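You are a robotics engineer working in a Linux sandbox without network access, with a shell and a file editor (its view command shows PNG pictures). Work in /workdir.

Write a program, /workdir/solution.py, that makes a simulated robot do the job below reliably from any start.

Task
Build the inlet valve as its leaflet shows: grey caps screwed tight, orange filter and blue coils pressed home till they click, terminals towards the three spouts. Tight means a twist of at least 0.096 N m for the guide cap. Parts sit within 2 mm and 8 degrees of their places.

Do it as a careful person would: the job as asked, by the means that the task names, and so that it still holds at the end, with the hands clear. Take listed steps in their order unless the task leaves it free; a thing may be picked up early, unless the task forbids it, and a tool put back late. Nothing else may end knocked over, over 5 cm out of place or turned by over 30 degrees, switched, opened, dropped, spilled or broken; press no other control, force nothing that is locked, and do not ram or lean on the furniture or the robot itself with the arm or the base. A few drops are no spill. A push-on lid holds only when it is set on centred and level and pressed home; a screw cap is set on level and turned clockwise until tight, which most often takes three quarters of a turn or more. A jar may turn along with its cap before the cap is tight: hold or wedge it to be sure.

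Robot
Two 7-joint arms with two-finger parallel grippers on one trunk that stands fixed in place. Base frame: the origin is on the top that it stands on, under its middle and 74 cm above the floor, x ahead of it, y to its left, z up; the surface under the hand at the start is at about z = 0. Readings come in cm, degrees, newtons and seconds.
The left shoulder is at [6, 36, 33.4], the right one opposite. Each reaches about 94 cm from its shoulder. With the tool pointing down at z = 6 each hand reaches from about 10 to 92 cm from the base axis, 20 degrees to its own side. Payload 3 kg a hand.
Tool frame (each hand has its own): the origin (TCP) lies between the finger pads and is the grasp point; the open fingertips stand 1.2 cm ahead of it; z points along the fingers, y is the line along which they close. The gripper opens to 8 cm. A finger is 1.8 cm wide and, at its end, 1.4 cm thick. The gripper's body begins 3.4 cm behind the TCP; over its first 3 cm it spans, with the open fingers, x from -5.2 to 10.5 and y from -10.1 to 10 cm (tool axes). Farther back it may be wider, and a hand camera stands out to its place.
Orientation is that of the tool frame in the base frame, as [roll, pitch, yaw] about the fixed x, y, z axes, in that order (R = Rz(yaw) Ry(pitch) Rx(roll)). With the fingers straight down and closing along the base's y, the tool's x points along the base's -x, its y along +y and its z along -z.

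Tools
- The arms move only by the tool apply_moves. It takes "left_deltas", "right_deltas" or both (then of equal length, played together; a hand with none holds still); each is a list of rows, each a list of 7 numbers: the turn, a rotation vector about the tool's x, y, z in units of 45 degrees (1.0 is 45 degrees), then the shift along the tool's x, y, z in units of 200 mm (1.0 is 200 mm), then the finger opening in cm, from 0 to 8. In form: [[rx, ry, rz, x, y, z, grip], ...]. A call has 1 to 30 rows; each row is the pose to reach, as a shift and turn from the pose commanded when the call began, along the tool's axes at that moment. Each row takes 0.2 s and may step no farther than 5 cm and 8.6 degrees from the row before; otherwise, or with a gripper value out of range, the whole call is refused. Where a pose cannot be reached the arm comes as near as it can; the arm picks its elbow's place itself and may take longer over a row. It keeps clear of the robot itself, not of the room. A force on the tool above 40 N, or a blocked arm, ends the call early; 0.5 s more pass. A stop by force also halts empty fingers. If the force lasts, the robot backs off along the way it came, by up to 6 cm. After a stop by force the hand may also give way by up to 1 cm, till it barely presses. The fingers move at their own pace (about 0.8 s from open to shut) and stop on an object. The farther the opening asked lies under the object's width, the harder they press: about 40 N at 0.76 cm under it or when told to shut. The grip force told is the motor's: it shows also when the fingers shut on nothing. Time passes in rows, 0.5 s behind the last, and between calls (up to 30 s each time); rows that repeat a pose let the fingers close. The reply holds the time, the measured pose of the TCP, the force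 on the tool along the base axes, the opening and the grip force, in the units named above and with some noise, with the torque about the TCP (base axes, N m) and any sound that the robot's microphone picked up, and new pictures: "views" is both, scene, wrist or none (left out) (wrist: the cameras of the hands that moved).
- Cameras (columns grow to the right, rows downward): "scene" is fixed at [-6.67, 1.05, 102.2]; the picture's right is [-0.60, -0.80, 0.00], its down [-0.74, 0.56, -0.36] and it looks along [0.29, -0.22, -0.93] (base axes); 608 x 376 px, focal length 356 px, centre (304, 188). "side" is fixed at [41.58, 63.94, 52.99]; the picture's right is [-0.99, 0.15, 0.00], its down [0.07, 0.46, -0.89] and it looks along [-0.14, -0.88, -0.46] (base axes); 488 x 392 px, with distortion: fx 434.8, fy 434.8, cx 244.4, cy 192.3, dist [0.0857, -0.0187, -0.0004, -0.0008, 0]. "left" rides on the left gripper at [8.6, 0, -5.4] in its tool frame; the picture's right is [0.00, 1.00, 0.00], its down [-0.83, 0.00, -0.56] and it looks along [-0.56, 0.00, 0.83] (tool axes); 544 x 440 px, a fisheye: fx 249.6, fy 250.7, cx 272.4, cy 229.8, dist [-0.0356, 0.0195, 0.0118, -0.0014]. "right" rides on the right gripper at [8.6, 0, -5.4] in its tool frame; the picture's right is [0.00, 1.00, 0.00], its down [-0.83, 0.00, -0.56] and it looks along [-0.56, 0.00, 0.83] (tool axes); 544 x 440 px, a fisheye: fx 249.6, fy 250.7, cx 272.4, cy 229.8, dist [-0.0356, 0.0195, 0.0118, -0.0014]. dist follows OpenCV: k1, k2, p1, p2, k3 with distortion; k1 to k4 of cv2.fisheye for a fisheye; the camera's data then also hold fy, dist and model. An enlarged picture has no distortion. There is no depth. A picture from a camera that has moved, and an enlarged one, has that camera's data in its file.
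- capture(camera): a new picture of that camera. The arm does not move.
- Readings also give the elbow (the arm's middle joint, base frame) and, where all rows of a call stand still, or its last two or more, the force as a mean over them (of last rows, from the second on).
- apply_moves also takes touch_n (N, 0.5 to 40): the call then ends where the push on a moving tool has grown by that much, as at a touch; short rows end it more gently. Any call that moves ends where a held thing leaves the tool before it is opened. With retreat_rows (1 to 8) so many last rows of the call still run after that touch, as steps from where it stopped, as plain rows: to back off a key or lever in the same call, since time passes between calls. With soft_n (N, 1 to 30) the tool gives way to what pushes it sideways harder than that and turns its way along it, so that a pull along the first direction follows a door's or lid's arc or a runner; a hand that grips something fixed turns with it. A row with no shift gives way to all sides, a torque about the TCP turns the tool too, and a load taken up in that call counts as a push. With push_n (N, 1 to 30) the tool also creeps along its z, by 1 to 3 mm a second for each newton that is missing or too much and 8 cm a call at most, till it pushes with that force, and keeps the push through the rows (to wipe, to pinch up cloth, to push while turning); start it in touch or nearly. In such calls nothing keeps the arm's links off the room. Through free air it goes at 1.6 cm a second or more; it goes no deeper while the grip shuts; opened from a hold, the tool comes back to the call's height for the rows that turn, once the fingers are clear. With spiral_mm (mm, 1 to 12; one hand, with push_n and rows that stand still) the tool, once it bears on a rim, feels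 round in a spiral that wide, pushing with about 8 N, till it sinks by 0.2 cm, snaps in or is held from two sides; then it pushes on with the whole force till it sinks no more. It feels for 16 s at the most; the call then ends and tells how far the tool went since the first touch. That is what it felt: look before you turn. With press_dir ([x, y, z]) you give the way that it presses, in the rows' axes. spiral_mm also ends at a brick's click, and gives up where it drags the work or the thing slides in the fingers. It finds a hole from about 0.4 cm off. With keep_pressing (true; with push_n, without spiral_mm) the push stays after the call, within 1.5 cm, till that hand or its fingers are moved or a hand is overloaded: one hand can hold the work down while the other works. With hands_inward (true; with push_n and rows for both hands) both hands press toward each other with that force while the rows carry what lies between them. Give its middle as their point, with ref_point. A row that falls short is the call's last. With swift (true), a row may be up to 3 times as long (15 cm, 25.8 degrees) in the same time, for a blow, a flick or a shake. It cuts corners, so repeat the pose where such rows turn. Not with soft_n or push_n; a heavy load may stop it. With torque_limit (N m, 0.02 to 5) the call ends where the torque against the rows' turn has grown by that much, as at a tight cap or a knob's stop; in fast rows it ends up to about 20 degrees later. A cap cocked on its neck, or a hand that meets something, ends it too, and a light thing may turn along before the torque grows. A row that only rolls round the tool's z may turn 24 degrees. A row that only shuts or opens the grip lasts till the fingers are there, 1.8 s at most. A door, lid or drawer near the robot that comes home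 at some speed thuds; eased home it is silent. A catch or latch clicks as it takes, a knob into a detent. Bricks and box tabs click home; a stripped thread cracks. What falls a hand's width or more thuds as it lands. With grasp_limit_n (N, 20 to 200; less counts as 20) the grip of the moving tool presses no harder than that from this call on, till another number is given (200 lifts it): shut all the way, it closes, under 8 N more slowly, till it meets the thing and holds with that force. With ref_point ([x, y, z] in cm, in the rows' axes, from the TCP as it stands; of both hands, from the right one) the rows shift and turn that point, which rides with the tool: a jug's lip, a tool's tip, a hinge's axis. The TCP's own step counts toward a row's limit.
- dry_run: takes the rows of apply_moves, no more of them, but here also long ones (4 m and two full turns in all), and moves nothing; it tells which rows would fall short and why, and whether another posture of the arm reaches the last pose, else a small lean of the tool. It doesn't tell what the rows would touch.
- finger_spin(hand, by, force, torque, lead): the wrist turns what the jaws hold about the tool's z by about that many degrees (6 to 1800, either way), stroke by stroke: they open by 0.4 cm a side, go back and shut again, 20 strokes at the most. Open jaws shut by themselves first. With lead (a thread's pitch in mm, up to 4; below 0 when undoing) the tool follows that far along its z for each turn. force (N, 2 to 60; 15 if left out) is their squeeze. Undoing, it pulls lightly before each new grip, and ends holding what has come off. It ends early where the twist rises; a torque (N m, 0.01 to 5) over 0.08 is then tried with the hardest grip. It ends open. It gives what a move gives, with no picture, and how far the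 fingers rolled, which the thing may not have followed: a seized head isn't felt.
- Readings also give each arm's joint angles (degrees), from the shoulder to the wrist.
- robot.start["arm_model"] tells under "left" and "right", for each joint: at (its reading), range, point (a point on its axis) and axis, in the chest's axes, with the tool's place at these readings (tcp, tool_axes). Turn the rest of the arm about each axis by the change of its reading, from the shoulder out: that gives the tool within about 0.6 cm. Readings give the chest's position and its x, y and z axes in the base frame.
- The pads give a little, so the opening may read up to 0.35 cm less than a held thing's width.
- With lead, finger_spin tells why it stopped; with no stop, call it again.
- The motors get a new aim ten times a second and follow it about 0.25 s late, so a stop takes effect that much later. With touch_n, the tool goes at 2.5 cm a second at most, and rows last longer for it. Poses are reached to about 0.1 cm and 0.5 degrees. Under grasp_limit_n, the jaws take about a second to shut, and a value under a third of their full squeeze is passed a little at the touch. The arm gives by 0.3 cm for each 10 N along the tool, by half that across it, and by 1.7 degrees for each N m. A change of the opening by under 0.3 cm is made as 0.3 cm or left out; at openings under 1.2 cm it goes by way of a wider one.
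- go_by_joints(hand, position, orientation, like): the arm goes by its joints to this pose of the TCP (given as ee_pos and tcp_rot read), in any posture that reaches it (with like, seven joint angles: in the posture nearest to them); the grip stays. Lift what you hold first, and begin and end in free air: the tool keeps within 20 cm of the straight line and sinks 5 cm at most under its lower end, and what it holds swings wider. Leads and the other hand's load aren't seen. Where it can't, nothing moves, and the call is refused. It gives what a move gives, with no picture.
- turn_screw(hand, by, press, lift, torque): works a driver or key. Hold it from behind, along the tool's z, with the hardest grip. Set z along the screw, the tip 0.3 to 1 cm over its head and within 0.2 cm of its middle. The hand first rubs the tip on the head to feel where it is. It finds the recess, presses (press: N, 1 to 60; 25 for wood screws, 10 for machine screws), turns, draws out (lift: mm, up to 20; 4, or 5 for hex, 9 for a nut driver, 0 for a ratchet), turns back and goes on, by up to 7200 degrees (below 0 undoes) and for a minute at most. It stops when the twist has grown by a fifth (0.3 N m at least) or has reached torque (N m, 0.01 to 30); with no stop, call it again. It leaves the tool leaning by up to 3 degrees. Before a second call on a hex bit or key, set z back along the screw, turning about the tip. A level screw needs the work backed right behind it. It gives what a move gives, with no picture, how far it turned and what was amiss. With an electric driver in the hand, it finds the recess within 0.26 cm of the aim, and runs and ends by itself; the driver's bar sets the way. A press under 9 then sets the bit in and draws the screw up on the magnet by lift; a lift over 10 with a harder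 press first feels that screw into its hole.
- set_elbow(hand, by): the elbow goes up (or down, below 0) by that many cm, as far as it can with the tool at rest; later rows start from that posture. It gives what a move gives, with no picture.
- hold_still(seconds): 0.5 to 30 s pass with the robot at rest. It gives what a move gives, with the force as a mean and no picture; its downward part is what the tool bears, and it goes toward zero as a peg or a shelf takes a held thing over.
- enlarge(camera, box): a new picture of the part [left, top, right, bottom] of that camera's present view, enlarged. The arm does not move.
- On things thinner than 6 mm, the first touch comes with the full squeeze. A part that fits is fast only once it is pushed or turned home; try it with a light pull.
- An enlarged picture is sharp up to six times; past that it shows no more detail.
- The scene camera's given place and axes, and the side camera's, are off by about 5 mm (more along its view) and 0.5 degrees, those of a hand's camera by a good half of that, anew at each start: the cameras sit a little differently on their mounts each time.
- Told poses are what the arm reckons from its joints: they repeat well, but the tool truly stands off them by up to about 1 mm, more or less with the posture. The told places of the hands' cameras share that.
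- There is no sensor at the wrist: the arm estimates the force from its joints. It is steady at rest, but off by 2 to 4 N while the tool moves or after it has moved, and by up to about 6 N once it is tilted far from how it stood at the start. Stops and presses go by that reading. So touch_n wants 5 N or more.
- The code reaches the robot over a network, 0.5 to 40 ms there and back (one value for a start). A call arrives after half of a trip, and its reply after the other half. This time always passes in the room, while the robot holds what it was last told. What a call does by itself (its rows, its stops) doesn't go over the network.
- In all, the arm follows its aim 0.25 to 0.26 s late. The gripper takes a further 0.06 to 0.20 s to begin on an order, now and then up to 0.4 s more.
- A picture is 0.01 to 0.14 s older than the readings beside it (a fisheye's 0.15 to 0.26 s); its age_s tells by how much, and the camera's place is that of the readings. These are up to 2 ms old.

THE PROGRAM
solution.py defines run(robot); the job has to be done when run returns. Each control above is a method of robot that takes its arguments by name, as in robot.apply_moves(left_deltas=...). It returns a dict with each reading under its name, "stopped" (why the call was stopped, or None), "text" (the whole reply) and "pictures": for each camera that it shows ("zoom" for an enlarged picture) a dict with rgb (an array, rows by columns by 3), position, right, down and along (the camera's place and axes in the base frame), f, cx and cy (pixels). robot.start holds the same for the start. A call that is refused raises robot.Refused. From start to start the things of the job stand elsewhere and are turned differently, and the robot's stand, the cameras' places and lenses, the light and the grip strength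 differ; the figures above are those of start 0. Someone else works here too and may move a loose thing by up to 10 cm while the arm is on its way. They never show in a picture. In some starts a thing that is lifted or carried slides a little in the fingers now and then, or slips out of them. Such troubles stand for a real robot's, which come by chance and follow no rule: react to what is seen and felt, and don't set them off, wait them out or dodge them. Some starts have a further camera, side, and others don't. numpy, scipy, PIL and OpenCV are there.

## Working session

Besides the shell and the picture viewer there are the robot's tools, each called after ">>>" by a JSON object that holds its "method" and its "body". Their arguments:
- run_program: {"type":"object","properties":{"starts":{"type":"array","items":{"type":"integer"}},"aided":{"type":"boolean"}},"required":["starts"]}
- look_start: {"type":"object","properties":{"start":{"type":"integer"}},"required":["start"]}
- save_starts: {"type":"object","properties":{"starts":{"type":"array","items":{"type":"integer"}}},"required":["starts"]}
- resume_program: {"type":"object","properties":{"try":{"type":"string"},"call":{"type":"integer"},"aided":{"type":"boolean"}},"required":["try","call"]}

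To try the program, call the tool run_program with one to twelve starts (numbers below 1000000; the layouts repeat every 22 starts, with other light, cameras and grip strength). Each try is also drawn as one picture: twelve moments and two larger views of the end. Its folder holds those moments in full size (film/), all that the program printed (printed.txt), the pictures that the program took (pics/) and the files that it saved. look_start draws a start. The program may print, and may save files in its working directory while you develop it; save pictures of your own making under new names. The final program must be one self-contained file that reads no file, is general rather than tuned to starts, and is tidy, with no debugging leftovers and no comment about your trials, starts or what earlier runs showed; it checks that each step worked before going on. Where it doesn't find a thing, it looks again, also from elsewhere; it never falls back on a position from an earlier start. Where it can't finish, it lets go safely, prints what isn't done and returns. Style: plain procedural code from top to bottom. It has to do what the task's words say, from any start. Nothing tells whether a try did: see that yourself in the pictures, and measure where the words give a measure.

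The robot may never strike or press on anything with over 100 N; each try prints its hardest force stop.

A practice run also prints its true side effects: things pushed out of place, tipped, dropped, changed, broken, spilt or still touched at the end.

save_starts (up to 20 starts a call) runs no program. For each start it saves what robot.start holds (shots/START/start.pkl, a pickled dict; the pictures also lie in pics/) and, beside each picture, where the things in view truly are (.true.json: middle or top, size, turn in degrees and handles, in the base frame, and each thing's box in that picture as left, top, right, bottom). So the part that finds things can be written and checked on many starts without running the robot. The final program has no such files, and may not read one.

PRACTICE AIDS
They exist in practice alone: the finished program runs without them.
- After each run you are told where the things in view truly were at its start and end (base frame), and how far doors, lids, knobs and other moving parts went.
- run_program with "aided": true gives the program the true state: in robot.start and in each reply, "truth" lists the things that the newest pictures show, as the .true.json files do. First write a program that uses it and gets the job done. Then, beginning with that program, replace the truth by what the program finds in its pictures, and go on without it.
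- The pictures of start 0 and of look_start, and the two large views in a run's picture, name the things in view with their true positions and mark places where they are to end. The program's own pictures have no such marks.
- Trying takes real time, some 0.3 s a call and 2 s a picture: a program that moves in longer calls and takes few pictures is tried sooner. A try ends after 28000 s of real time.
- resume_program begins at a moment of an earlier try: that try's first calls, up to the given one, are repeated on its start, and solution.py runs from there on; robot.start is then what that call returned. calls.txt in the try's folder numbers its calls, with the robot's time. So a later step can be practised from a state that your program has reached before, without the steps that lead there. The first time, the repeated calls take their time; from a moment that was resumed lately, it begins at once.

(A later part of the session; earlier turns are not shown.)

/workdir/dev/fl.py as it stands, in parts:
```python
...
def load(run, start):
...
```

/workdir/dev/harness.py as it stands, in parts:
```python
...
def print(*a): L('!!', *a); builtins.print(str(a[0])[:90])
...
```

```bash
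cd /workdir && cat src/g_work.py dev/harness.py dev/mock.py dev/st.py
```

```text
# ---------------------------------------------------------------- taking a part and setting it down

NEARBY = [(0, 0)] + [(0.3, yaw) for yaw in range(0, 360, 90)]


def nearest(acts, goal):
    """The act whose goal is most like a pose."""
    return min(acts, default=None,
               key=lambda act: norm(act["goal"][:3, 3] - goal[:3, 3]) + norm(spin_of(inv(goal) @ act["goal"])) / 5)


def look_at(hand, part):
    """Finds a loose part again from close by; one that is gone is forgotten."""
    kind, place = part["kind"], middle(part)
    view = close_view(hand, place, RADII[kind] + 2)
    if part["floor"]:
        score, part["pose"] = 1.0, best_fit(view, part, [turn(Z, yaw)[:3, 0] * far for far, yaw in NEARBY], ON_BENCH)[1]
    else:
        score, part["pose"] = search(view, kind, place, 1.5)
    share = fit([view], part, ON_BENCH if tilt_of(part) < 1 else (0.3, 0.3, 0.1, 4, 4, 8))
    if score < 0.5 or share < 0.4:
        forget(part)
        bench["last seen"] = place
        raise Trouble(f"a {kind} is no longer where it was")


def grips_part(hand, width):
    return 0.3 * width < now[hand + "_opening"] < width + 0.4 and now[hand + "_gripper_force"] > 1


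def go_in(act):
    """Takes the hand along an act's way to the pose over its goal."""
    travel(act["hand"], act["posture"])
    for frame in act["way"][1:-1]:
        move(act["hand"], frame)


def withdraw(hand, height):
    """Lifts the hand, gently at first."""
    move(hand, raised(tool(hand), 2), pace=1.0, touch_n=15)
    rise(hand, height)


def go_out(act):
    """Takes the hand back along the way by which it came."""
    withdraw(act["hand"], act["way"][-2][2, 3])
    for frame in act["way"][-3::-1]:
        move(act["hand"], frame)


def take(plan):
    """Goes to a part, looks at it and lifts it, unless it turns out to need another plan."""
    hand, part = plan["hand"], plan["part"]
    set_opening(hand, plan["opening"])
    go_in(plan)
    look_at(hand, part)
    grasp = nearest([grasp for grasp in grasps(part) if grasp["hold"] == plan["hold"]], plan["goal"])
    if (grasp is None or norm(spin_of(inv(plan["goal"]) @ grasp["goal"])) > 20
            or angle_between(grasp["inside"][:3, 2], plan["inside"][:3, 2]) > 20 or add_room(grasp) == np.inf):
        return
    goal = grasp["goal"]
    if grasp["opening"] != plan["opening"]:
        set_opening(hand, grasp["opening"])
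    move(hand, raised(goal, tool(hand)[2, 3] - goal[2, 3]))
    lower(hand, raised(goal, 3))
    lower(hand, goal)
    set_opening(hand, 0.0, grasp_limit_n=20 if part["kind"] == "diaphragm" else 200)
    if not grips_part(hand, grasp["width"]):
        set_opening(hand, grasp["opening"])
        raise Trouble(f"the fingers did not close on the {part['kind']}")
    missed = (inv(tool(hand)) @ goal)[:3, 3] * (1, 0, 1)
    held.update(hand=hand, kind=part["kind"], width=grasp["width"], inside=pose(missed) @ grasp["inside"],
                fits=plan["fits"] and grasp["fits"], misses=0)
    forget(part)
    go_out(plan)
    look_at_held()


def check_grip():
    hand, kind = held["hand"], held["kind"]
    if not grips_part(hand, held["width"]):
        bench["last seen"] = tool(hand)[:3, 3]
        held.clear()
        raise Trouble(f"the {kind} has left the fingers")


def look_at_held():
    """Sees whether the part is still in the fingers, and whether it has slid in them."""
    let_settle()
    check_grip()
    hand, kind = held["hand"], held["kind"]
    frame = tool(hand)
    squashed = frame @ np.diag([1, now[hand + "_opening"] / held["width"] if kind == "diaphragm" else 1, 1, 1])
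    part = dict(kind=kind, pose=squashed @ held["inside"])
    view = close_view(hand, middle(part), RADII[kind] + 0.8)
    across = unit(np.cross(frame[:3, 1], middle(part) - camera_of(view)[:3, 3]))
    share, seen = best_fit(view, part, [across * slide for slide in (0, 0.25, -0.25, 0.5, -0.5)],
                           (0.12, 0.03, 0.12, 0.5, 3, 0.5), axes=frame[:3, :3])
    seen = inv(squashed) @ seen
    slide = (carry(seen, MIDDLES[kind]) - carry(held["inside"], MIDDLES[kind])) * (1, 0, 1)
    swivel = spin_of(seen @ inv(held["inside"]))[1]
    if share > 0.4 and (abs(dot(frame[:3, :3] @ slide, across)) > 0.13 or abs(swivel) > 3):
        centre = pose(carry(held["inside"], MIDDLES[kind]))
        held["inside"] = pose(slide) @ centre @ turn(Y, swivel) @ inv(centre) @ held["inside"]


def ease_off(hand):
    """Takes back the push with which the hand bears on something."""
    push = now[hand + "_force"][2]
    if push > 4:
        back = steps_between(tool(hand), raised(tool(hand), 0.035 * (push - 2)), 0.3, 8)
        command("apply_moves", **rows_for(hand, back))


def let_go():
    """Opens the fingers, and returns the part's kind and pose."""
    hand = held["hand"]
    part = dict(kind=held["kind"], pose=tool(hand) @ held["inside"])
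    ease_off(hand)
    set_opening(hand, held["width"] + RELEASE)
    held.clear()
    return part


def set_down():
    """Stands the held part on a free spot of the bench."""
    act = plan_put_down()
    if act is None:
        raise Trouble(f"there is no room to set the {held['kind']} down")
    hand, goal = act["hand"], act["goal"]
    go_in(act)
    lower(hand, raised(goal, 2))
    look_at_held()
    glide(hand, raised(goal, -0.3), pace=0.15, touch_n=6)
    width = held["width"]
    part = let_go()
    things.append(settled(part["kind"], part["pose"]))
    set_opening(hand, min(8.0, max(width + 2, 2 * HALVES[part["kind"]][1] + 1)))
    move(hand, tool(hand) @ pose(-2 * Z), pace=1.0)
    go_out(act)


# ---------------------------------------------------------------- fitting a part

TWIST = 0.15  # in N m, at which a cap is taken to be tight; 0.096 is asked for
PITCH = 2  # of a cap's thread, in mm
LEAST_TURN, MOST_TURN = 270, 1080  # that a cap takes till it is tight


def seen_shift(hand, place):
    """How far from its reckoned position a place of the valve is seen to be."""
    kind, x, y = place
    under = {"plunger": "diaphragm", "coil": "cap"}.get(kind)
    guide = part_at((under, x, y)) if under else all_of("valve")[0]
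    reckoned, target = guide["pose"], home_of(place)[:3, 3]
    share = fit([close_view(hand, target, 2.8)], guide, (0.15, 0.15, 0.05, 0.1, 0.1, 0.1))
    shift, guide["pose"] = carry(guide["pose"] @ inv(reckoned), target) - target, reckoned
    if share < 0.3:
        raise Trouble(f"the place for the {kind} does not look as it should")
    return pose(shift)


def snapped():
    return any("snap" in sound or "click" in sound for sound in heard)


def press_home(hand, goal, kind):
    """Lowers the held part till it touches, feels for the hole if it is on the rim, pushes, and tells if it is in."""
    entry, rest, push = (FITS[kind][name] for name in ("entry", "rest", "push"))

    def left():
        return tool(hand)[2, 3] - goal[2, 3] - rest

    lower(hand, raised(goal, entry + 0.6))
    heard.clear()
    glide(hand, raised(goal, -0.3), pace=0.12, touch_n=6)
    for width in (3, 5):
        if left() > 0.22 and not snapped():
            stand(hand, 3, push_n=10, spiral_mm=width)
    if left() > 0.22 or not push:
        return left() <= 0.22
    for force in (push, 30):
        if not snapped():
            stand(hand, 8, push_n=force)
    return snapped()


def stroke(hand, cap, way):
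    """Gives a cap a part of a turn, clockwise if way is 1, and tells whether its twist has stopped the fingers."""
    start = tool(hand)
    reply = command("finger_spin", hand=hand, by=way * STROKE, force=60, torque=TWIST, lead=way * PITCH)
    cap["turned"] += way * abs(reply["fingers rolled"])
    set_opening(hand, max(now[hand + "_opening"], 1.8))
    move(hand, start)
    return "torque" in (reply["stopped"] or "") or "too hard" in (reply["stopped"] or "")


def tighten(hand, cap):
    """Turns a cap till it is tight, or till the arm needs another posture. One that jams at once is undone."""
    while not cap["tight"] and cap["turned"] < MOST_TURN:
        cap["tight"] = stroke(hand, cap, 1)
        if not glided(hand, joints_of(hand)[None], tool(hand), tool(hand) @ turn(Z, STROKE + 20))[1][0]:
            break
    if cap["tight"] and cap["turned"] < LEAST_TURN:
        for _ in range(LEAST_TURN // STROKE + 1):
            stroke(hand, cap, -1)
        del cap["place"]
        raise Trouble("the cap jams on its thread")
    if not cap["tight"] and cap["turned"] >= MOST_TURN:
        del cap["place"]
        raise Trouble("the cap turns and does not get tight")


def return_to(cap):
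    """Takes the fingers to a cap that is on its thread but not tight, and goes on turning it."""
    hand, grip = usable[0], next(grasp for grasp in grasps(cap) if grasp["fits"])
    act = plan_fitting(hand, grip, cap["place"], [thing for thing in things if thing is not cap])
    if act is None:
        raise Trouble("there is no way to get at a cap")
    set_opening(hand, grip["width"] + 1.4)
    travel(hand, act["posture"])
    goal = seen_shift(hand, cap["place"]) @ act["goal"]
    move(hand, act["way"][1])
    lower(hand, raised(goal, 3))
    lower(hand, raised(goal, 0.2))
    tighten(hand, cap)
    withdraw(hand, act["way"][1][2, 3])


def sits_right(hand, part):
    """Whether a picture shows the part in the pose that it should have; one that isn't there is forgotten."""
    home, centre = part["pose"], middle(part)
    share = fit([close_view(hand, centre, RADII[part["kind"]] + 1)], part, (0.08, 0.08, 0.3, 4, 4, 4),
                widths=(0.25, 0.15, 0.1, 0.06, 0.04, 0.03))
    if share < 0.55 - 0.15 * (part["kind"] != "diaphragm"):
        forget(part)
        return False
    return norm(middle(part) - centre) < 0.3 and norm(spin_of(inv(home) @ part["pose"])) < 7


def insert(place):
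    """Fits the held part at its place."""
    hand, kind = held["hand"], held["kind"]
    act = plan_fitting(hand, held, place, things)
    if act is None or held["misses"] > 1:
        held["fits"] = False
        return
    travel(hand, act["posture"])
    home, over = seen_shift(hand, place) @ act["home"], act["way"][1]
    move(hand, over)
    held["misses"] += 1
    lower(hand, raised(home @ inv(held["inside"]), FITS[kind]["entry"] + 1.2))
    look_at_held()
    if not press_home(hand, home @ inv(held["inside"]), kind):
        raise Trouble(f"the {kind} does not go in")
    check_grip()
    let_go()
    part = dict(kind=kind, pose=home, floor=home[2, 3], place=place, turned=0, tight=kind != "cap")
    things.append(part)
    if kind == "cap":
        tighten(hand, part)
    withdraw(hand, over[2, 3])
    if part["tight"] and not sits_right(hand, part):
        del part["place"]
        raise Trouble(f"the {kind} does not sit right")
    part["pose"] = home_of(place) @ turn(Z, spin_of(inv(home_of(place)) @ home)[2])


# ---------------------------------------------------------------- the job

MOST_STEPS = 120
MOST_TROUBLES = 10


def endangered_parts():
    """The parts that the growing valve would put out of reach."""
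    parts = [part for kind in FITS for part in loose(kind) if not part.get("safe")]
    for part in parts:
        part["safe"] = bool(when_due(part["kind"], plan_fetch, [part]))
    return [part for part in parts if not part["safe"]]


def next_step(place):
    """Does the next thing that is needed to fill a place."""
    slack_caps = [cap for cap in all_of("cap") if "place" in cap and not cap["tight"]]
    if slack_caps:
        return_to(slack_caps[0])
        return
    if held:
        if held["fits"] and held["kind"] == place[0]:
            insert(place)
        else:
            set_down()
        return
    for kind in FITS:
        if len(all_of(kind)) < COUNTS[kind]:
            look_for(kind)
    due = [part for part in loose(place[0]) if part["floor"] > 2] or loose(place[0])
    in_the_way = [part for kind in FITS for part in loose(kind) if any(norm(middle(part) - middle(one)) < 12 for one in due)]
    plan = (place == PLACES[0] and plan_fetch(endangered_parts()) or plan_direct(due, place) or plan_fetch(due)
            or plan_fetch(in_the_way))
    if plan is None:
        raise Trouble(f"there is no way to take a {place[0]}")
    take(plan)


def recover():
    """After a trouble: notes a part that has left the fingers, lets go of one that is fast, and lifts the hands."""
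    command("hold_still", seconds=1)
    if held and not grips_part(held["hand"], held["width"]):
        bench["last seen"] = tool(held["hand"])[:3, 3]
        held.clear()
    for hand in HANDS:
        for _ in range(2):
            if tool(hand)[2, 3] < HOVERS[-1] - 1:
                stopped = glide(hand, raised(tool(hand), HOVERS[-1] - tool(hand)[2, 3]), pace=1.0, touch_n=15)["stopped"]
                if stopped and held.get("hand") == hand:
                    part = let_go()
                    things.append(dict(part, floor=part["pose"][2, 3]))


def build():
    troubles = 0
    for _ in range(MOST_STEPS):
        place = next_place()
        if place is None or troubles > MOST_TROUBLES:
            return
        try:
            next_step(place)
        except Trouble as trouble:
            print(trouble)
            troubles += 1
            recover()


def finish():
    build()
    if held:
        set_down()
    for hand in HANDS:
        swing(hand, PARKED)


def run(given_robot):
    global robot
    robot = given_robot
    now.update(robot.start, settled=True)
    for hand in HANDS:
        asked[hand], mount[hand] = 8.0, np.eye(4)
        lenses[hand] = view_of(robot.start["pictures"][hand], hand)
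    try:
        for hand in HANDS:
            rise(hand, 38)
        take_stock()
        choose_builder()
        finish()
    except Trouble as trouble:
        print(trouble)
    missing = [place[0] for place in PLACES if not part_at(place)]
    print("Not fitted: " + ", ".join(missing) if missing else "The valve is built.")


# ================================================================ dev harness
import pickle, time, re, traceback, builtins
np.set_printoptions(precision=2, suppress=True, linewidth=200)
_log = open('log.txt', 'w'); _views = []; _calls = [0]; _t0 = time.time()
_KIND = {'valve diaphragm': 'diaphragm', 'valve plunger': 'plunger', 'guide cap': 'cap', 'valve coil': 'coil', 'inlet filter': 'filter'}
def L(*a): builtins.print(*a, file=_log, flush=True)
def print(*a): L('!!', *a); builtins.print(str(a[0])[:90])
def _truth(kind, at):
    c = [t for t in now.get('truth') or [] if _KIND.get(t['name']) == kind]
    if not c: return ''
    t = min(c, key=lambda t: norm(np.array(t['centre']) - at)); return f"TRUE {t['centre']} tilt {t['tilt']} yaw {t['yaw']}"
_command = command
def command(name, **k):
    _calls[0] += 1
    try: r = _command(name, **k)
    except Trouble as e: L(f'  #{_calls[0]} REFUSED', str(e)[:250], np.round(k.get('like', []))); raise
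    h = k.get('hand') or k.get('camera') or next((h for h in HANDS if h + '_deltas' in k), None)
    if name in ('apply_moves', 'go_by_joints', 'finger_spin'):
        o = {a: b for a, b in k.items() if not a.endswith('deltas') and a not in ('hand', 'position', 'orientation', 'like')}
        extra = [l.split('; the commanded')[0].replace('the force on the tool changed by as much as was asked', 'TOUCH') for l in r['text'].split('\n') if l.strip() and not re.match(r'(left_|right_|time|chest|stops so far|about the tool|Picture|picture|left joints|right joints)', l)]
        d = f"dq {np.abs(joints_of(h) - k['like']).max():.0f}" if 'like' in k else f"n{len(k[h + '_deltas'])}" if name == 'apply_moves' else ''
        L(f"  #{_calls[0]} {r['time_s']:.0f}s {name[:2]} {h[0]} {d} {o or ''} {tool(h)[:3, 3]} q{joints_of(h).round().astype(int)} F{r[h + '_force']} op {r[h + '_opening']} {r[h + '_gripper_force']}", *[e[:330] for e in extra])
    return r
_view_of = view_of
def view_of(p, hand):
    v = _view_of(p, hand); v['n'] = _calls[0]; return v
def _slim(v): return {k: x for k, x in v.items() if k in ('position','right','down','along','f','fy','cx','cy','dist','model','hand','told','tool','opening','n')}
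_fit = fit
def fit(views, thing, leeways, **k):
    import sys; who = sys._getframe(2).f_code.co_name; p0 = thing['pose'].copy(); m0 = middle(thing)
    if who == 'best_fit': return _fit(views, thing, leeways, **k)
    rec = dict(who=who, views=[_slim(v) for v in views], kind=thing['kind'], start=p0, things=[dict(t) for t in things if t is not thing], mount=dict(mount), tint=dict(bench_tint), truth=now.get('truth'), leeways=leeways, k=k)
    s = _fit(views, thing, leeways, **k); rec.update(end=thing['pose'].copy(), share=s); _views.append(rec)
    A = k.get('axes', np.eye(3))
    L(f" fit[{len(_views) - 1}] {who} {thing['kind']} share {s:.2f} at {middle(thing)} tilt {tilt_of(thing):.1f} moved {(middle(thing) - m0) @ A} {spin_of(thing['pose'] @ inv(p0)) @ A}", _truth(thing['kind'], middle(thing)) if who != 'find' else '')
    return s
_best_fit = best_fit
def best_fit(view, thing, shifts, leeways, **k):
    import sys; who = sys._getframe(1).f_code.co_name; p0 = thing['pose'].copy(); m0 = middle(thing)
    rec = dict(who=who, views=[_slim(view)], kind=thing['kind'], start=p0, things=[dict(t) for t in things if t is not thing], mount=dict(mount), tint=dict(bench_tint), truth=now.get('truth'), leeways=leeways, k=k, shifts=shifts)
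    s, p = _best_fit(view, thing, shifts, leeways, **k); rec.update(end=p, share=s); _views.append(rec)
    A = k.get('axes', np.eye(3)); t = dict(thing, pose=p)
    L(f" fit[{len(_views) - 1}] {who} {thing['kind']} share {s:.2f} at {middle(t)} tilt {tilt_of(t):.1f} moved {(middle(t) - m0) @ A} {spin_of(p @ inv(p0)) @ A}", _truth(thing['kind'], middle(t)))
    return s, p
_search = search
def search(view, kind, place, radius, floor=0.0):
    import sys; who = sys._getframe(2).f_code.co_name
    s, f = _search(view, kind, place, radius, floor)
    if who == 'look_at': L(f" search {who[:7]} {kind} {s:.2f} {carry(f, MIDDLES[kind])} off {norm((carry(f, MIDDLES[kind]) - place)[:2]):.2f} tilt {angle_between(f[:3, 2], Z):.0f}")
    return s, f
_take = take
def take(p):
    L(f"TAKE {p['kind']} {p['hand']} at {middle(p['part'])} hold {p['hold']} skew {p['skew']} lean {np.degrees(np.arcsin(-p['goal'][2, 0])):.0f} fits {p['fits']} cost {p['cost']:.1f} open {p['opening']:.1f} way {len(p['way'])} h{p['way'][-2][2, 3]:.0f} #{_calls[0]} real {time.time() - _t0:.0f}"); _take(p)
_plan_put_down = plan_put_down
def plan_put_down():
    a = _plan_put_down()
    if a: L(f"PUT {held['kind']} at {np.array(a['spot'])} lean {np.degrees(np.arcsin(-a['goal'][2, 0])):.0f} tilt {angle_between((a['goal'] @ held['inside'])[:3, 2], Z):.0f} cost {a['cost']:.1f} goal z {a['goal'][2, 3]:.2f} #{_calls[0]}")
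    return a
_insert = insert
def insert(place): L('INSERT', place, f'#{_calls[0]}'); _insert(place)
_press_home = press_home
def press_home(hand, goal, *a):
    L(' goal', goal[:3, 3]); r = _press_home(hand, goal, *a); L(' LEFT', held['kind'], tool(hand)[:3, 3] - goal[:3, 3], r); return r
_choose_builder = choose_builder
def choose_builder():
    _choose_builder(); L('BUILDER', usable, {h: (mount[h][:3, 3], spin_of(mount[h])) for h in HANDS}, bench['side wall'], bench['far wall'], len(things), f'real {time.time() - _t0:.0f}')
    pickle.dump((things, dict({k: v for k, v in bench.items() if k not in ('views', 'distance')}, real=1, usable=usable, views=[_slim(v) for v in bench['views']], mount=mount, tint=bench_tint)), open('stock.pkl', 'wb'))
_states = {}
_STATE = ('things', 'bench', 'mount', 'bench_tint', 'asked', 'held', 'usable', 'refused', 'fitting_costs')
_next_step = next_step
def next_step(place):
    st = {k: globals()[k] for k in _STATE}; st['bench'] = {k: v for k, v in bench.items() if k not in ('views', 'distance')}
    _states[_calls[0]] = pickle.dumps(st); L(f'STEP #{_calls[0]}'); _next_step(place)
import resource
_cpu = {}
def _timed(name):
    f = globals()[name]
    def g(*a, **k):
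        t = time.process_time()
        try: return f(*a, **k)
        finally: _cpu[name] = _cpu.get(name, 0) + time.process_time() - t
    globals()[name] = g
for _n in ('take_stock', 'plan_put_down', 'plan_fetch', 'plan_direct', 'plan_fitting', 'route', 'fit', 'search', 'draw_map', 'command'): _timed(_n)
RESUME = None
_run = run
def _resume(r):
    global robot
    robot = r; folder, call = RESUME
    states, lens = pickle.load(open(f'/workdir/runs/{folder}/states.pkl', 'rb'))
    for k, v in pickle.loads(states[call]).items(): globals()[k].extend(v) if isinstance(v, list) else globals()[k].update(v)
    lenses.update(lens); now.update(r.start, settled=False); _calls[0] = call; bench['views'] = []; draw_map([])
    finish()
def run(r):
    try: _resume(r) if RESUME else _run(r)
    except Exception: L(traceback.format_exc()); builtins.print(traceback.format_exc()[-300:])
    pickle.dump((_states, lenses), open('states.pkl', 'wb')); pickle.dump(_views, open('fits.pkl', 'wb')); L(f"END {now['time_s']:.0f}s real {time.time() - _t0:.0f} cpu {time.process_time():.0f} rss {resource.getrusage(0).ru_maxrss >> 10}", {k: round(v) for k, v in _cpu.items()})
"""kinematic mock with true perception: python dev/mock.py starts..."""
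import sys,time,pickle,glob,os
G=globals()
exec(compile(''.join(open(f).read() for f in sorted(glob.glob('/workdir/src/*.py'))),'src','exec'),G)
np.set_printoptions(precision=1,suppress=True,linewidth=200)
ROWS=pickle.load(open('/workdir/dev/layouts.pkl','rb')); KINDS={'ragm':'diaphragm',' cap':'cap','coil':'coil','lter':'filter'}
RY={r[0]:r[4] for r in ROWS}
def prepare(n):
    n=int(n); m=n if n<16 else next(k for k in range(16) if RY[k]==RY[n])
    a,b=pickle.load(open(f'/workdir/dev/stock{m}.pkl','rb')); things[:]=a; bench.clear(); bench.update(b); fitting_costs.clear(); ease_at.cache_clear()
    for h in HANDS: refused[h].clear()
    bench['side wall']=RY[n]-58; g=map_grid(1); H=bench['heights']
    if 'real' not in bench:
        D=ndimage.distance_transform_edt(H>0); ry=RY[n]
        H=np.where(g[...,1]>ry+6,np.minimum(H,5+1.8*D),np.minimum(H,1+3.5*D))
    bench["distance"]=ndimage.distance_transform_edt(H[...,None]<=np.arange(MAP_CELLS[2]))-.5
    if n>15:
        things[:]=[t for t in things if t['kind'] in('valve','rack','plunger')]
        for r in ROWS:
            if r[0]==n:
                k=KINDS[r[1]]; A=turn(Z,r[6]+YAW0[k])@turn(Y,110.5 if r[5]>100 else r[5]); things.append(dict(kind=k,pose=resting(k,A,r[2:4]),floor=0.))
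YAW0={'diaphragm':0,'cap':0,'coil':0,'filter':0}
class R:
    class Refused(Exception): pass
    def put(s,hand,q):
        T=tool_at(hand,q); return {hand+'_joint angles':list(q),hand+'_ee_pos':T[:3,3],hand+'_tcp_rot':Rotation.from_matrix(T[:3,:3]).as_euler('xyz',degrees=True),'stopped':None,hand+'_force':[0,0,0],hand+'_opening':2,'text':''}
    def apply_moves(s,**k):
        for h in HANDS:
            if h+'_deltas' in k:
                T=tool(h); q=joints_of(h)[None]; assert len(k[h+'_deltas'])<=30
                for r in k[h+'_deltas']: q,e=follow(h,q,T@pose(np.array(r[3:6])*20)@turn(np.array(r[:3]),45))
                if e>.1 or leeway(q)<0: print('[SHORT]',e,q,end='')
                return s.put(h,q[0])
    def go_by_joints(s,hand,position,orientation,like): s.legs+=1; return s.put(hand,np.array(like))
    def hold_still(s,**k): return {'text':''}
def fake():
    G.update(look_at=lambda h,p:None,grips_part=lambda h,w:True,look_at_held=lambda:1,seen_shift=lambda h,p:np.eye(4),tighten=lambda h,c:c.update(tight=True),sits_right=lambda h,p:True)
    t=take; pp=plan_put_down
    def take2(p):
        lean=np.degrees(np.arcsin(-p['goal'][2,0]))
        if not(p['fits'] and p['cost']<6): print(f"{p['kind'][:3]}{p['hand'][0].upper()}{p['cost']:.0f}"+('' if p['fits'] else f"*({p['hold']},{lean:.0f}"+(f",s{p['skew']}" if p['skew'] else '')+')')+('' if p['way'][-2][2,3]>13 else f"h{p['way'][-2][2,3]:.0f}")+'E'*(len(p['way'])>2)+(f"o{p['opening']-p['width']:.1f}" if p['opening']-p['width']<1.5 else ''),end=' ',flush=True)
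        t(p)
    def pp2():
        a=pp()
        if a: print(f">t{angle_between((a['goal']@held['inside'])[:3,2],Z):.0f}",end=' ')
        return a
    G.update(take=take2,plan_put_down=pp2,press_home=lambda h,g,k:glide(h,g) or 1,MOST_TROUBLES=0,MOST_STEPS=60)
def start(n):
    prepare(n); G['robot']=R(); robot.legs=0; held.clear(); usable[:]=HANDS
    for h in HANDS: now.update(robot.put(h,PARKED)); asked[h]=8
if __name__=='__main__':
    fake()
    for n in sys.argv[1:]:
        start(n); t0=time.process_time()
        choose_builder(); print('\n#',n,usable[0],end=': '); build(); print('| legs',robot.legs,f'{time.process_time()-t0:.0f}s',sum(bool(part_at(p)) for p in PLACES),[(t['kind'],middle(t)[:2].round(1).tolist()) for t in loose(next_place()[0])] if next_place() else '',end='')
"""load the program's state at a STEP of a run"""
import sys; sys.path.insert(0,'/workdir/dev')
from fl import *
import re, time
def state(run, start, call=None):
    d=f'/workdir/runs/{run}_start{start}/'
    states,lens=pickle.load(open(d+'states.pkl','rb')); call=max(states) if call is None else call
    for k,v in pickle.loads(states[call]).items():
        S[k].clear(); (S[k].extend if isinstance(v,list) else S[k].update)(v)
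    q={h:S['PARKED'] for h in S['HANDS']}
    for l in open(d+'log.txt'):
        m=re.match(r'  #(\d+) \d+s \w\w ([lr]) .*? q\[([^]]*)\]',l)
        if m and int(m[1])<=call: q['left' if m[2]=='l' else 'right']=np.array(m[3].split(),float)
    S['now'].update({h+'_joint angles':q[h] for h in q}); S['draw_map']([]); S['ease_at'].cache_clear()
    return sorted(states)
def gaps(hand,q):
    from scipy.spatial.distance import cdist
    B=S['BALLS']; c=S['balls_at'](hand,np.array(q,float))[0]; o=S['balls_at'](S['other'](hand),S['PARKED'])[0]
    d=cdist(c,o)-B[:,4]-B[:,4][:,None]
    st=S['distances'](S['SHAPES']['stand'],c[8:])-B[8:,4:5]
    pole=S['CAMERA_POLE']; v=pole[1]-pole[0]; a=np.clip((c-pole[0])@v/(v@v),0,1); dp=np.linalg.norm(c-pole[0]-a[:,None]*v,axis=1)-B[:,4]
    f,s=S['BALL_PAIRS']; own=np.linalg.norm(c[f]-c[s],axis=1)-B[f,4]-B[s,4]; k=own.argmin()
    return f"tool {S['tool_at'](hand,np.array(q,float))[:3,3].round()} other {d.min():.1f} trunk {st[:,0].min():.1f} bases {st[:,1:].min():.1f} pole {dp.min():.1f} own {own.min():.1f} ({f[k]},{s[k]}) lee {S['leeway'](np.array(q,float)):.0f}"
```

```bash
cd /workdir && sed -i "s/YAW0={'diaphragm':0,'cap':0,'coil':0,'filter':0}/YAW0={'diaphragm':0,'cap':0,'coil':270,'filter':0}/" dev/mock.py && (OMP_NUM_THREADS=1 OPENBLAS_NUM_THREADS=1 timeout 560 python dev/mock.py 0 1 2 3 4 5 6 7 8 9 10 > /tmp/mA.txt 2>&1 & OMP_NUM_THREADS=1 OPENBLAS_NUM_THREADS=1 timeout 560 python dev/mock.py 11 12 13 14 15 16 17 18 19 20 21 > /tmp/mB.txt 2>&1; wait); cat /tmp/mA.txt /tmp/mB.txt; python -c "
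import pickle
for r in pickle.load(open('dev/layouts.pkl','rb'))[:12]: print(r)"
```

```text
# 0 left: filL4*(2,-40) >t5 diaL4*(0,20) >t0 capL9*(0,-0) >t45 capL12*(0,-0) >t45 capL14*(2,-0) >t90 capL7*(0,10) >t41 coiL10*(0,25) >t0 there is no way to take a coil
| legs 62 73s 12 [('coil', [12.5, -25.1])]
# 1 right: filR2*(2,-0) >t0 diaR6*(0,-10)h9 >t0 diaR7*(0,-10)h9 >t0 pluR7 pluR10h9 capR6*(0,25) >t30 capR15*(0,-50,s-30) >t36 capR16*(2,-0) >t90 capR6*(0,25) >t31 coiR5*(0,20,s15) >t0 there is no way to take a coil
| legs 83 99s 12 [('coil', [19.2, -36.9])]
# 2 left: coiL6*(0,10,s15)E >t0 capL8*(0,25)h12 >t30 capR10*(0,-0) >t45 there is no way to take a cap
| legs 44 58s 9 [('cap', [12.2, -49.4])]
# 3 left: there is no way to take a diaphragm
| legs 8 31s 3 [('diaphragm', [18.7, -32.7])]
# 4 left: coiL7*(1,-0) >t0 diaL4*(0,10) >t0 capR18*(0,10,s15) >t46 capL15*(2,-10) >t90 capL7*(0,10) >t46 capL17*(2,10)E >t90 capL6*(0,20) >t36 coiL13*(1,-0)E >t0 coiR9*(1,-0) >t0 | legs 85 94s 13 
# 5 left: filR4*(1,-0) >t0 diaL6*(0,10)E >t10 capR7*(0,20) >t35 capR13*(0,-0) >t111 capR8*(0,10) >t41 capR20*(2,10) >t90 capR8*(0,20) 
# 11 left: filL5*(2,20) >t0 diaL6*(0,10) >t0 capR16*(0,10,s-15) [SHORT] [4.3] [[  51.9    6.3  -76.4  155.4  185.   -18.3 -178.9]]the right hand does not get to where it should
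| legs 36 43s 7 [('cap', [43.9, -19.7]), ('cap', [53.1, -45.5])]
# 12 left: diaL5*(0,20)E >t0 capL9*(0,-0) >t45 capL14*(1,-10) >t110 capL7*(0,-0) >t46 capL16*(2,10) >t90 capL10*(0,25,s15) >t26 coiR4*(0,-0) >t0 coiR10*(0,20,s-15)h9 >t5 coiR14*(1,-0,s15)h12 >t0 | legs 87 68s 13 
# 13 left: diaL4*(0,-20) >t0 capR9*(0,-0) >t45 coiL4*(0,10) >t0 there is no way to take a cap
| legs 37 73s 8 [('cap', [8.5, -24.2]), ('cap', [17.3, -41.6])]
# 14 left: capL8*(0,10) >t45 capR15*(1,-0) >t111 capR9*(0,-0) >t46 capR16*(2,-0) >t90 capR10*(0,-0) >t46 coiR6*(0,-30)h12 >t0 there is no way to take a coil
| legs 66 92s 11 [('coil', [16.5, -25.8]), ('coil', [19.2, -55.1])]
# 15 right: filL4*(2,-0)E >t0 diaR13h9 pluR6 pluR10h9 capR16*(0,-50,s-30) >t35 capR19*(1,10)h9 >t110 capR6*(0,25) >t31 there is no way to take a cap
| legs 51 105s 9 [('cap', [19.9, -37.0])]
# 16 right: diaR9h9 pluR7 pluR10h9 capR14*(0,-10) >t110 capR6*(0,10) >t36 capR16*(1,-10) >t110 capR7*(0,10) (0, 'ragm', 20.8, 10.5, 4.0, 0, 129.0)
(0, 'ragm', 14.2, -17.5, 4.0, 0, -150.0)
(0, 'ragm', 21.3, -3.0, 4.0, 0, -49.0)
(0, ' cap', 36.0, -17.1, 4.0, 111, 77.0)
(0, 'coil', 38.2, -33.8, 4.0, 0, -114.0)
(0, ' cap', 29.8, -36.8, 4.0, 111, -108.0)
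(0, 'coil', 12.3, -25.2, 4.0, 0, -136.0)
(0, ' cap', 36.9, -27.1, 4.0, 111, 175.0)
(0, 'coil', 27.6, -47.3, 4.0, 0, -175.0)
(0, 'lter', 31.6, 13.0, 4.0, 0, -97.0)
(1, 'ragm', 44.0, -41.8, -21.0, 0, -115.0)
(1, 'ragm', 16.9, -17.3, -21.0, 0, -147.0)
```

```bash
cd /workdir && cat dev/why.py; ls runs; python -c "
import pickle,numpy as np
R=pickle.load(open('dev/layouts.pkl','rb'))
for r in sorted(R,key=lambda r:np.hypot(r[2]-6,r[3]+36))[:32]: print(r, round(float(np.hypot(r[2]-6,r[3]+36)),1))"
```

```text
import sys; sys.path.insert(0,'/workdir/dev')
from mock import *
def parts_gap(hand,q):
    c=balls_at(hand,q); r=BALLS[:,4]; f,s=BALL_PAIRS
    own=(norm(c[:,f]-c[:,s],axis=-1)-r[f]-r[s]).min(1)+.5
    par=((cdist(c.reshape(-1,3),balls_at(other(hand),PARKED)[0])-r).min(-1).reshape(c.shape[:2])-4-r).min(1)
    pole=CAMERA_POLE[1]-CAMERA_POLE[0]; al=np.clip(dot(c-CAMERA_POLE[0],pole)/dot(pole,pole),0,1); po=(norm(c-CAMERA_POLE[0]-al[...,None]*pole,axis=-1)-5.5-r).min(1)
    m=(BALL_LINK>=2)&~OF_HAND; fs=(free_space(c)-r)[:,m].min(1); st=(distances(SHAPES['stand'],c).min(-1)-r)[:,m].min(1)
    return np.c_[own,par,po,fs,st]
def why(n,x,y,hand,z=2,lean=0):
    prepare(n); best=None
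    for yaw in range(0,360,30):
        for zz in (z,):
            q=postures(hand,pose((x,y,zz))@pointing_down(yaw,lean)); q=q[leeway(q)>2]
            if len(q):
                g=parts_gap(hand,q); k=g.min(1).argmax()
                if best is None or g[k].min()>best[0].min(): best=g[k],q[k].round(),yaw
    print(n,x,y,hand,z,'own,partner,pole,map,stand',best)
robot=R()
for h in HANDS: now.update(robot.put(h,PARKED))
print(balls_at('right',PARKED)[0][[0,4,8,12,16,20,22,25,-1]].round())
for a in [(0,14.2,-17.6,'left'),(0,14.2,-17.6,'left',14),(0,14.2,-17.6,'right'),(0,29.9,-36.8,'left'),(0,27.8,-47.3,'left'),(0,27.8,-47.3,'right'),(3,18.7,-32.7,'left'),(3,18.7,-32.7,'right'),(3,17.4,-42.8,'left'),(3,17.4,-42.8,'right'),(2,12.2,-49.4,'right'),(2,12.2,-49.4,'right',2,-30)]: why(*a)
003_start0
004_start0
005_start0
006_start0
007_start0
008_start0
009_start0
010_start0
011_start0
012_start0
013_start0
014_start0
015_start0
016_start0
017_start0
017_start1
017_start2
017_start6
018_start10
018_start11
018_start12
018_start13
018_start14
018_start15
018_start3
018_start4
018_start5
018_start7
018_start8
018_start9
019_start1
019_start2
020_start4
020_start6
020_start8
021_start4
022_start6
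023_start8
024_start8
025_start4
025_start6
025_start8
026_start4
027_start0
027_start1
027_start2
027_start3
027_start4
027_start6
027_start8
027_start9
028_start0
(9, 'coil', 17.8, -35.1, -1.0, 0, -95.0) 11.8
(11, 'coil', 17.8, -33.9, -1.0, 0, 120.0) 12.0
(13, ' cap', 8.5, -24.2, -1.0, 111, -102.0) 12.1
(17, 'ragm', 17.9, -33.9, 4.0, 0, -82.0) 12.1
(5, 'coil', 18.0, -38.8, -11.0, 0, 129.0) 12.3
(0, 'coil', 12.3, -25.2, 4.0, 0, -136.0) 12.5
(16, ' cap', 18.5, -37.8, -21.0, 111, 62.0) 12.6
(13, ' cap', 17.4, -41.6, -1.0, 111, 77.0) 12.7
(10, 'ragm', 11.7, -47.7, -21.0, 0, -55.0) 13.0
(3, 'ragm', 18.7, -32.9, -11.0, 0, -56.0) 13.1
(1, 'coil', 19.2, -36.8, -21.0, 0, 160.0) 13.2
(3, ' cap', 17.5, -42.9, -11.0, 111, -83.0) 13.4
(15, ' cap', 19.9, -37.0, -21.0, 111, 122.0) 13.9
(21, 'coil', 20.3, -34.4, 4.0, 0, 103.0) 14.4
(7, 'coil', 17.1, -45.3, -21.0, 0, -87.0) 14.5
(8, 'coil', 18.2, -44.0, -21.0, 0, -90.0) 14.6
(19, ' cap', 18.8, -28.9, -1.0, 111, 139.0) 14.6
(14, 'coil', 16.6, -25.8, -1.0, 0, 56.0) 14.7
(2, ' cap', 12.4, -49.4, -1.0, 111, -149.0) 14.8
(20, 'coil', 16.0, -24.7, -1.0, 0, 67.0) 15.1
(12, 'ragm', 15.9, -24.4, -1.0, 0, -75.0) 15.3
(7, 'lter', 11.5, -21.1, -21.0, 0, 40.0) 15.9
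(2, 'coil', 21.9, -35.0, -1.0, 0, -127.0) 15.9
(8, 'ragm', 19.4, -27.3, -21.0, 0, 86.0) 16.0
(21, ' cap', 21.0, -41.6, 4.0, 111, -112.0) 16.0
(9, 'coil', 13.9, -21.9, -1.0, 0, 175.0) 16.2
(11, 'coil', 18.5, -25.7, -1.0, 0, -133.0) 16.2
(13, 'ragm', 22.0, -32.1, -1.0, 0, -48.0) 16.5
(6, 'ragm', 22.5, -39.1, -16.0, 0, 104.0) 16.8
(4, 'coil', 22.6, -38.9, -1.0, 0, -25.0) 16.9
(5, 'ragm', 10.8, -19.8, -11.0, 0, 148.0) 16.9
(18, 'coil', 20.5, -27.3, -1.0, 0, -42.0) 16.9
```

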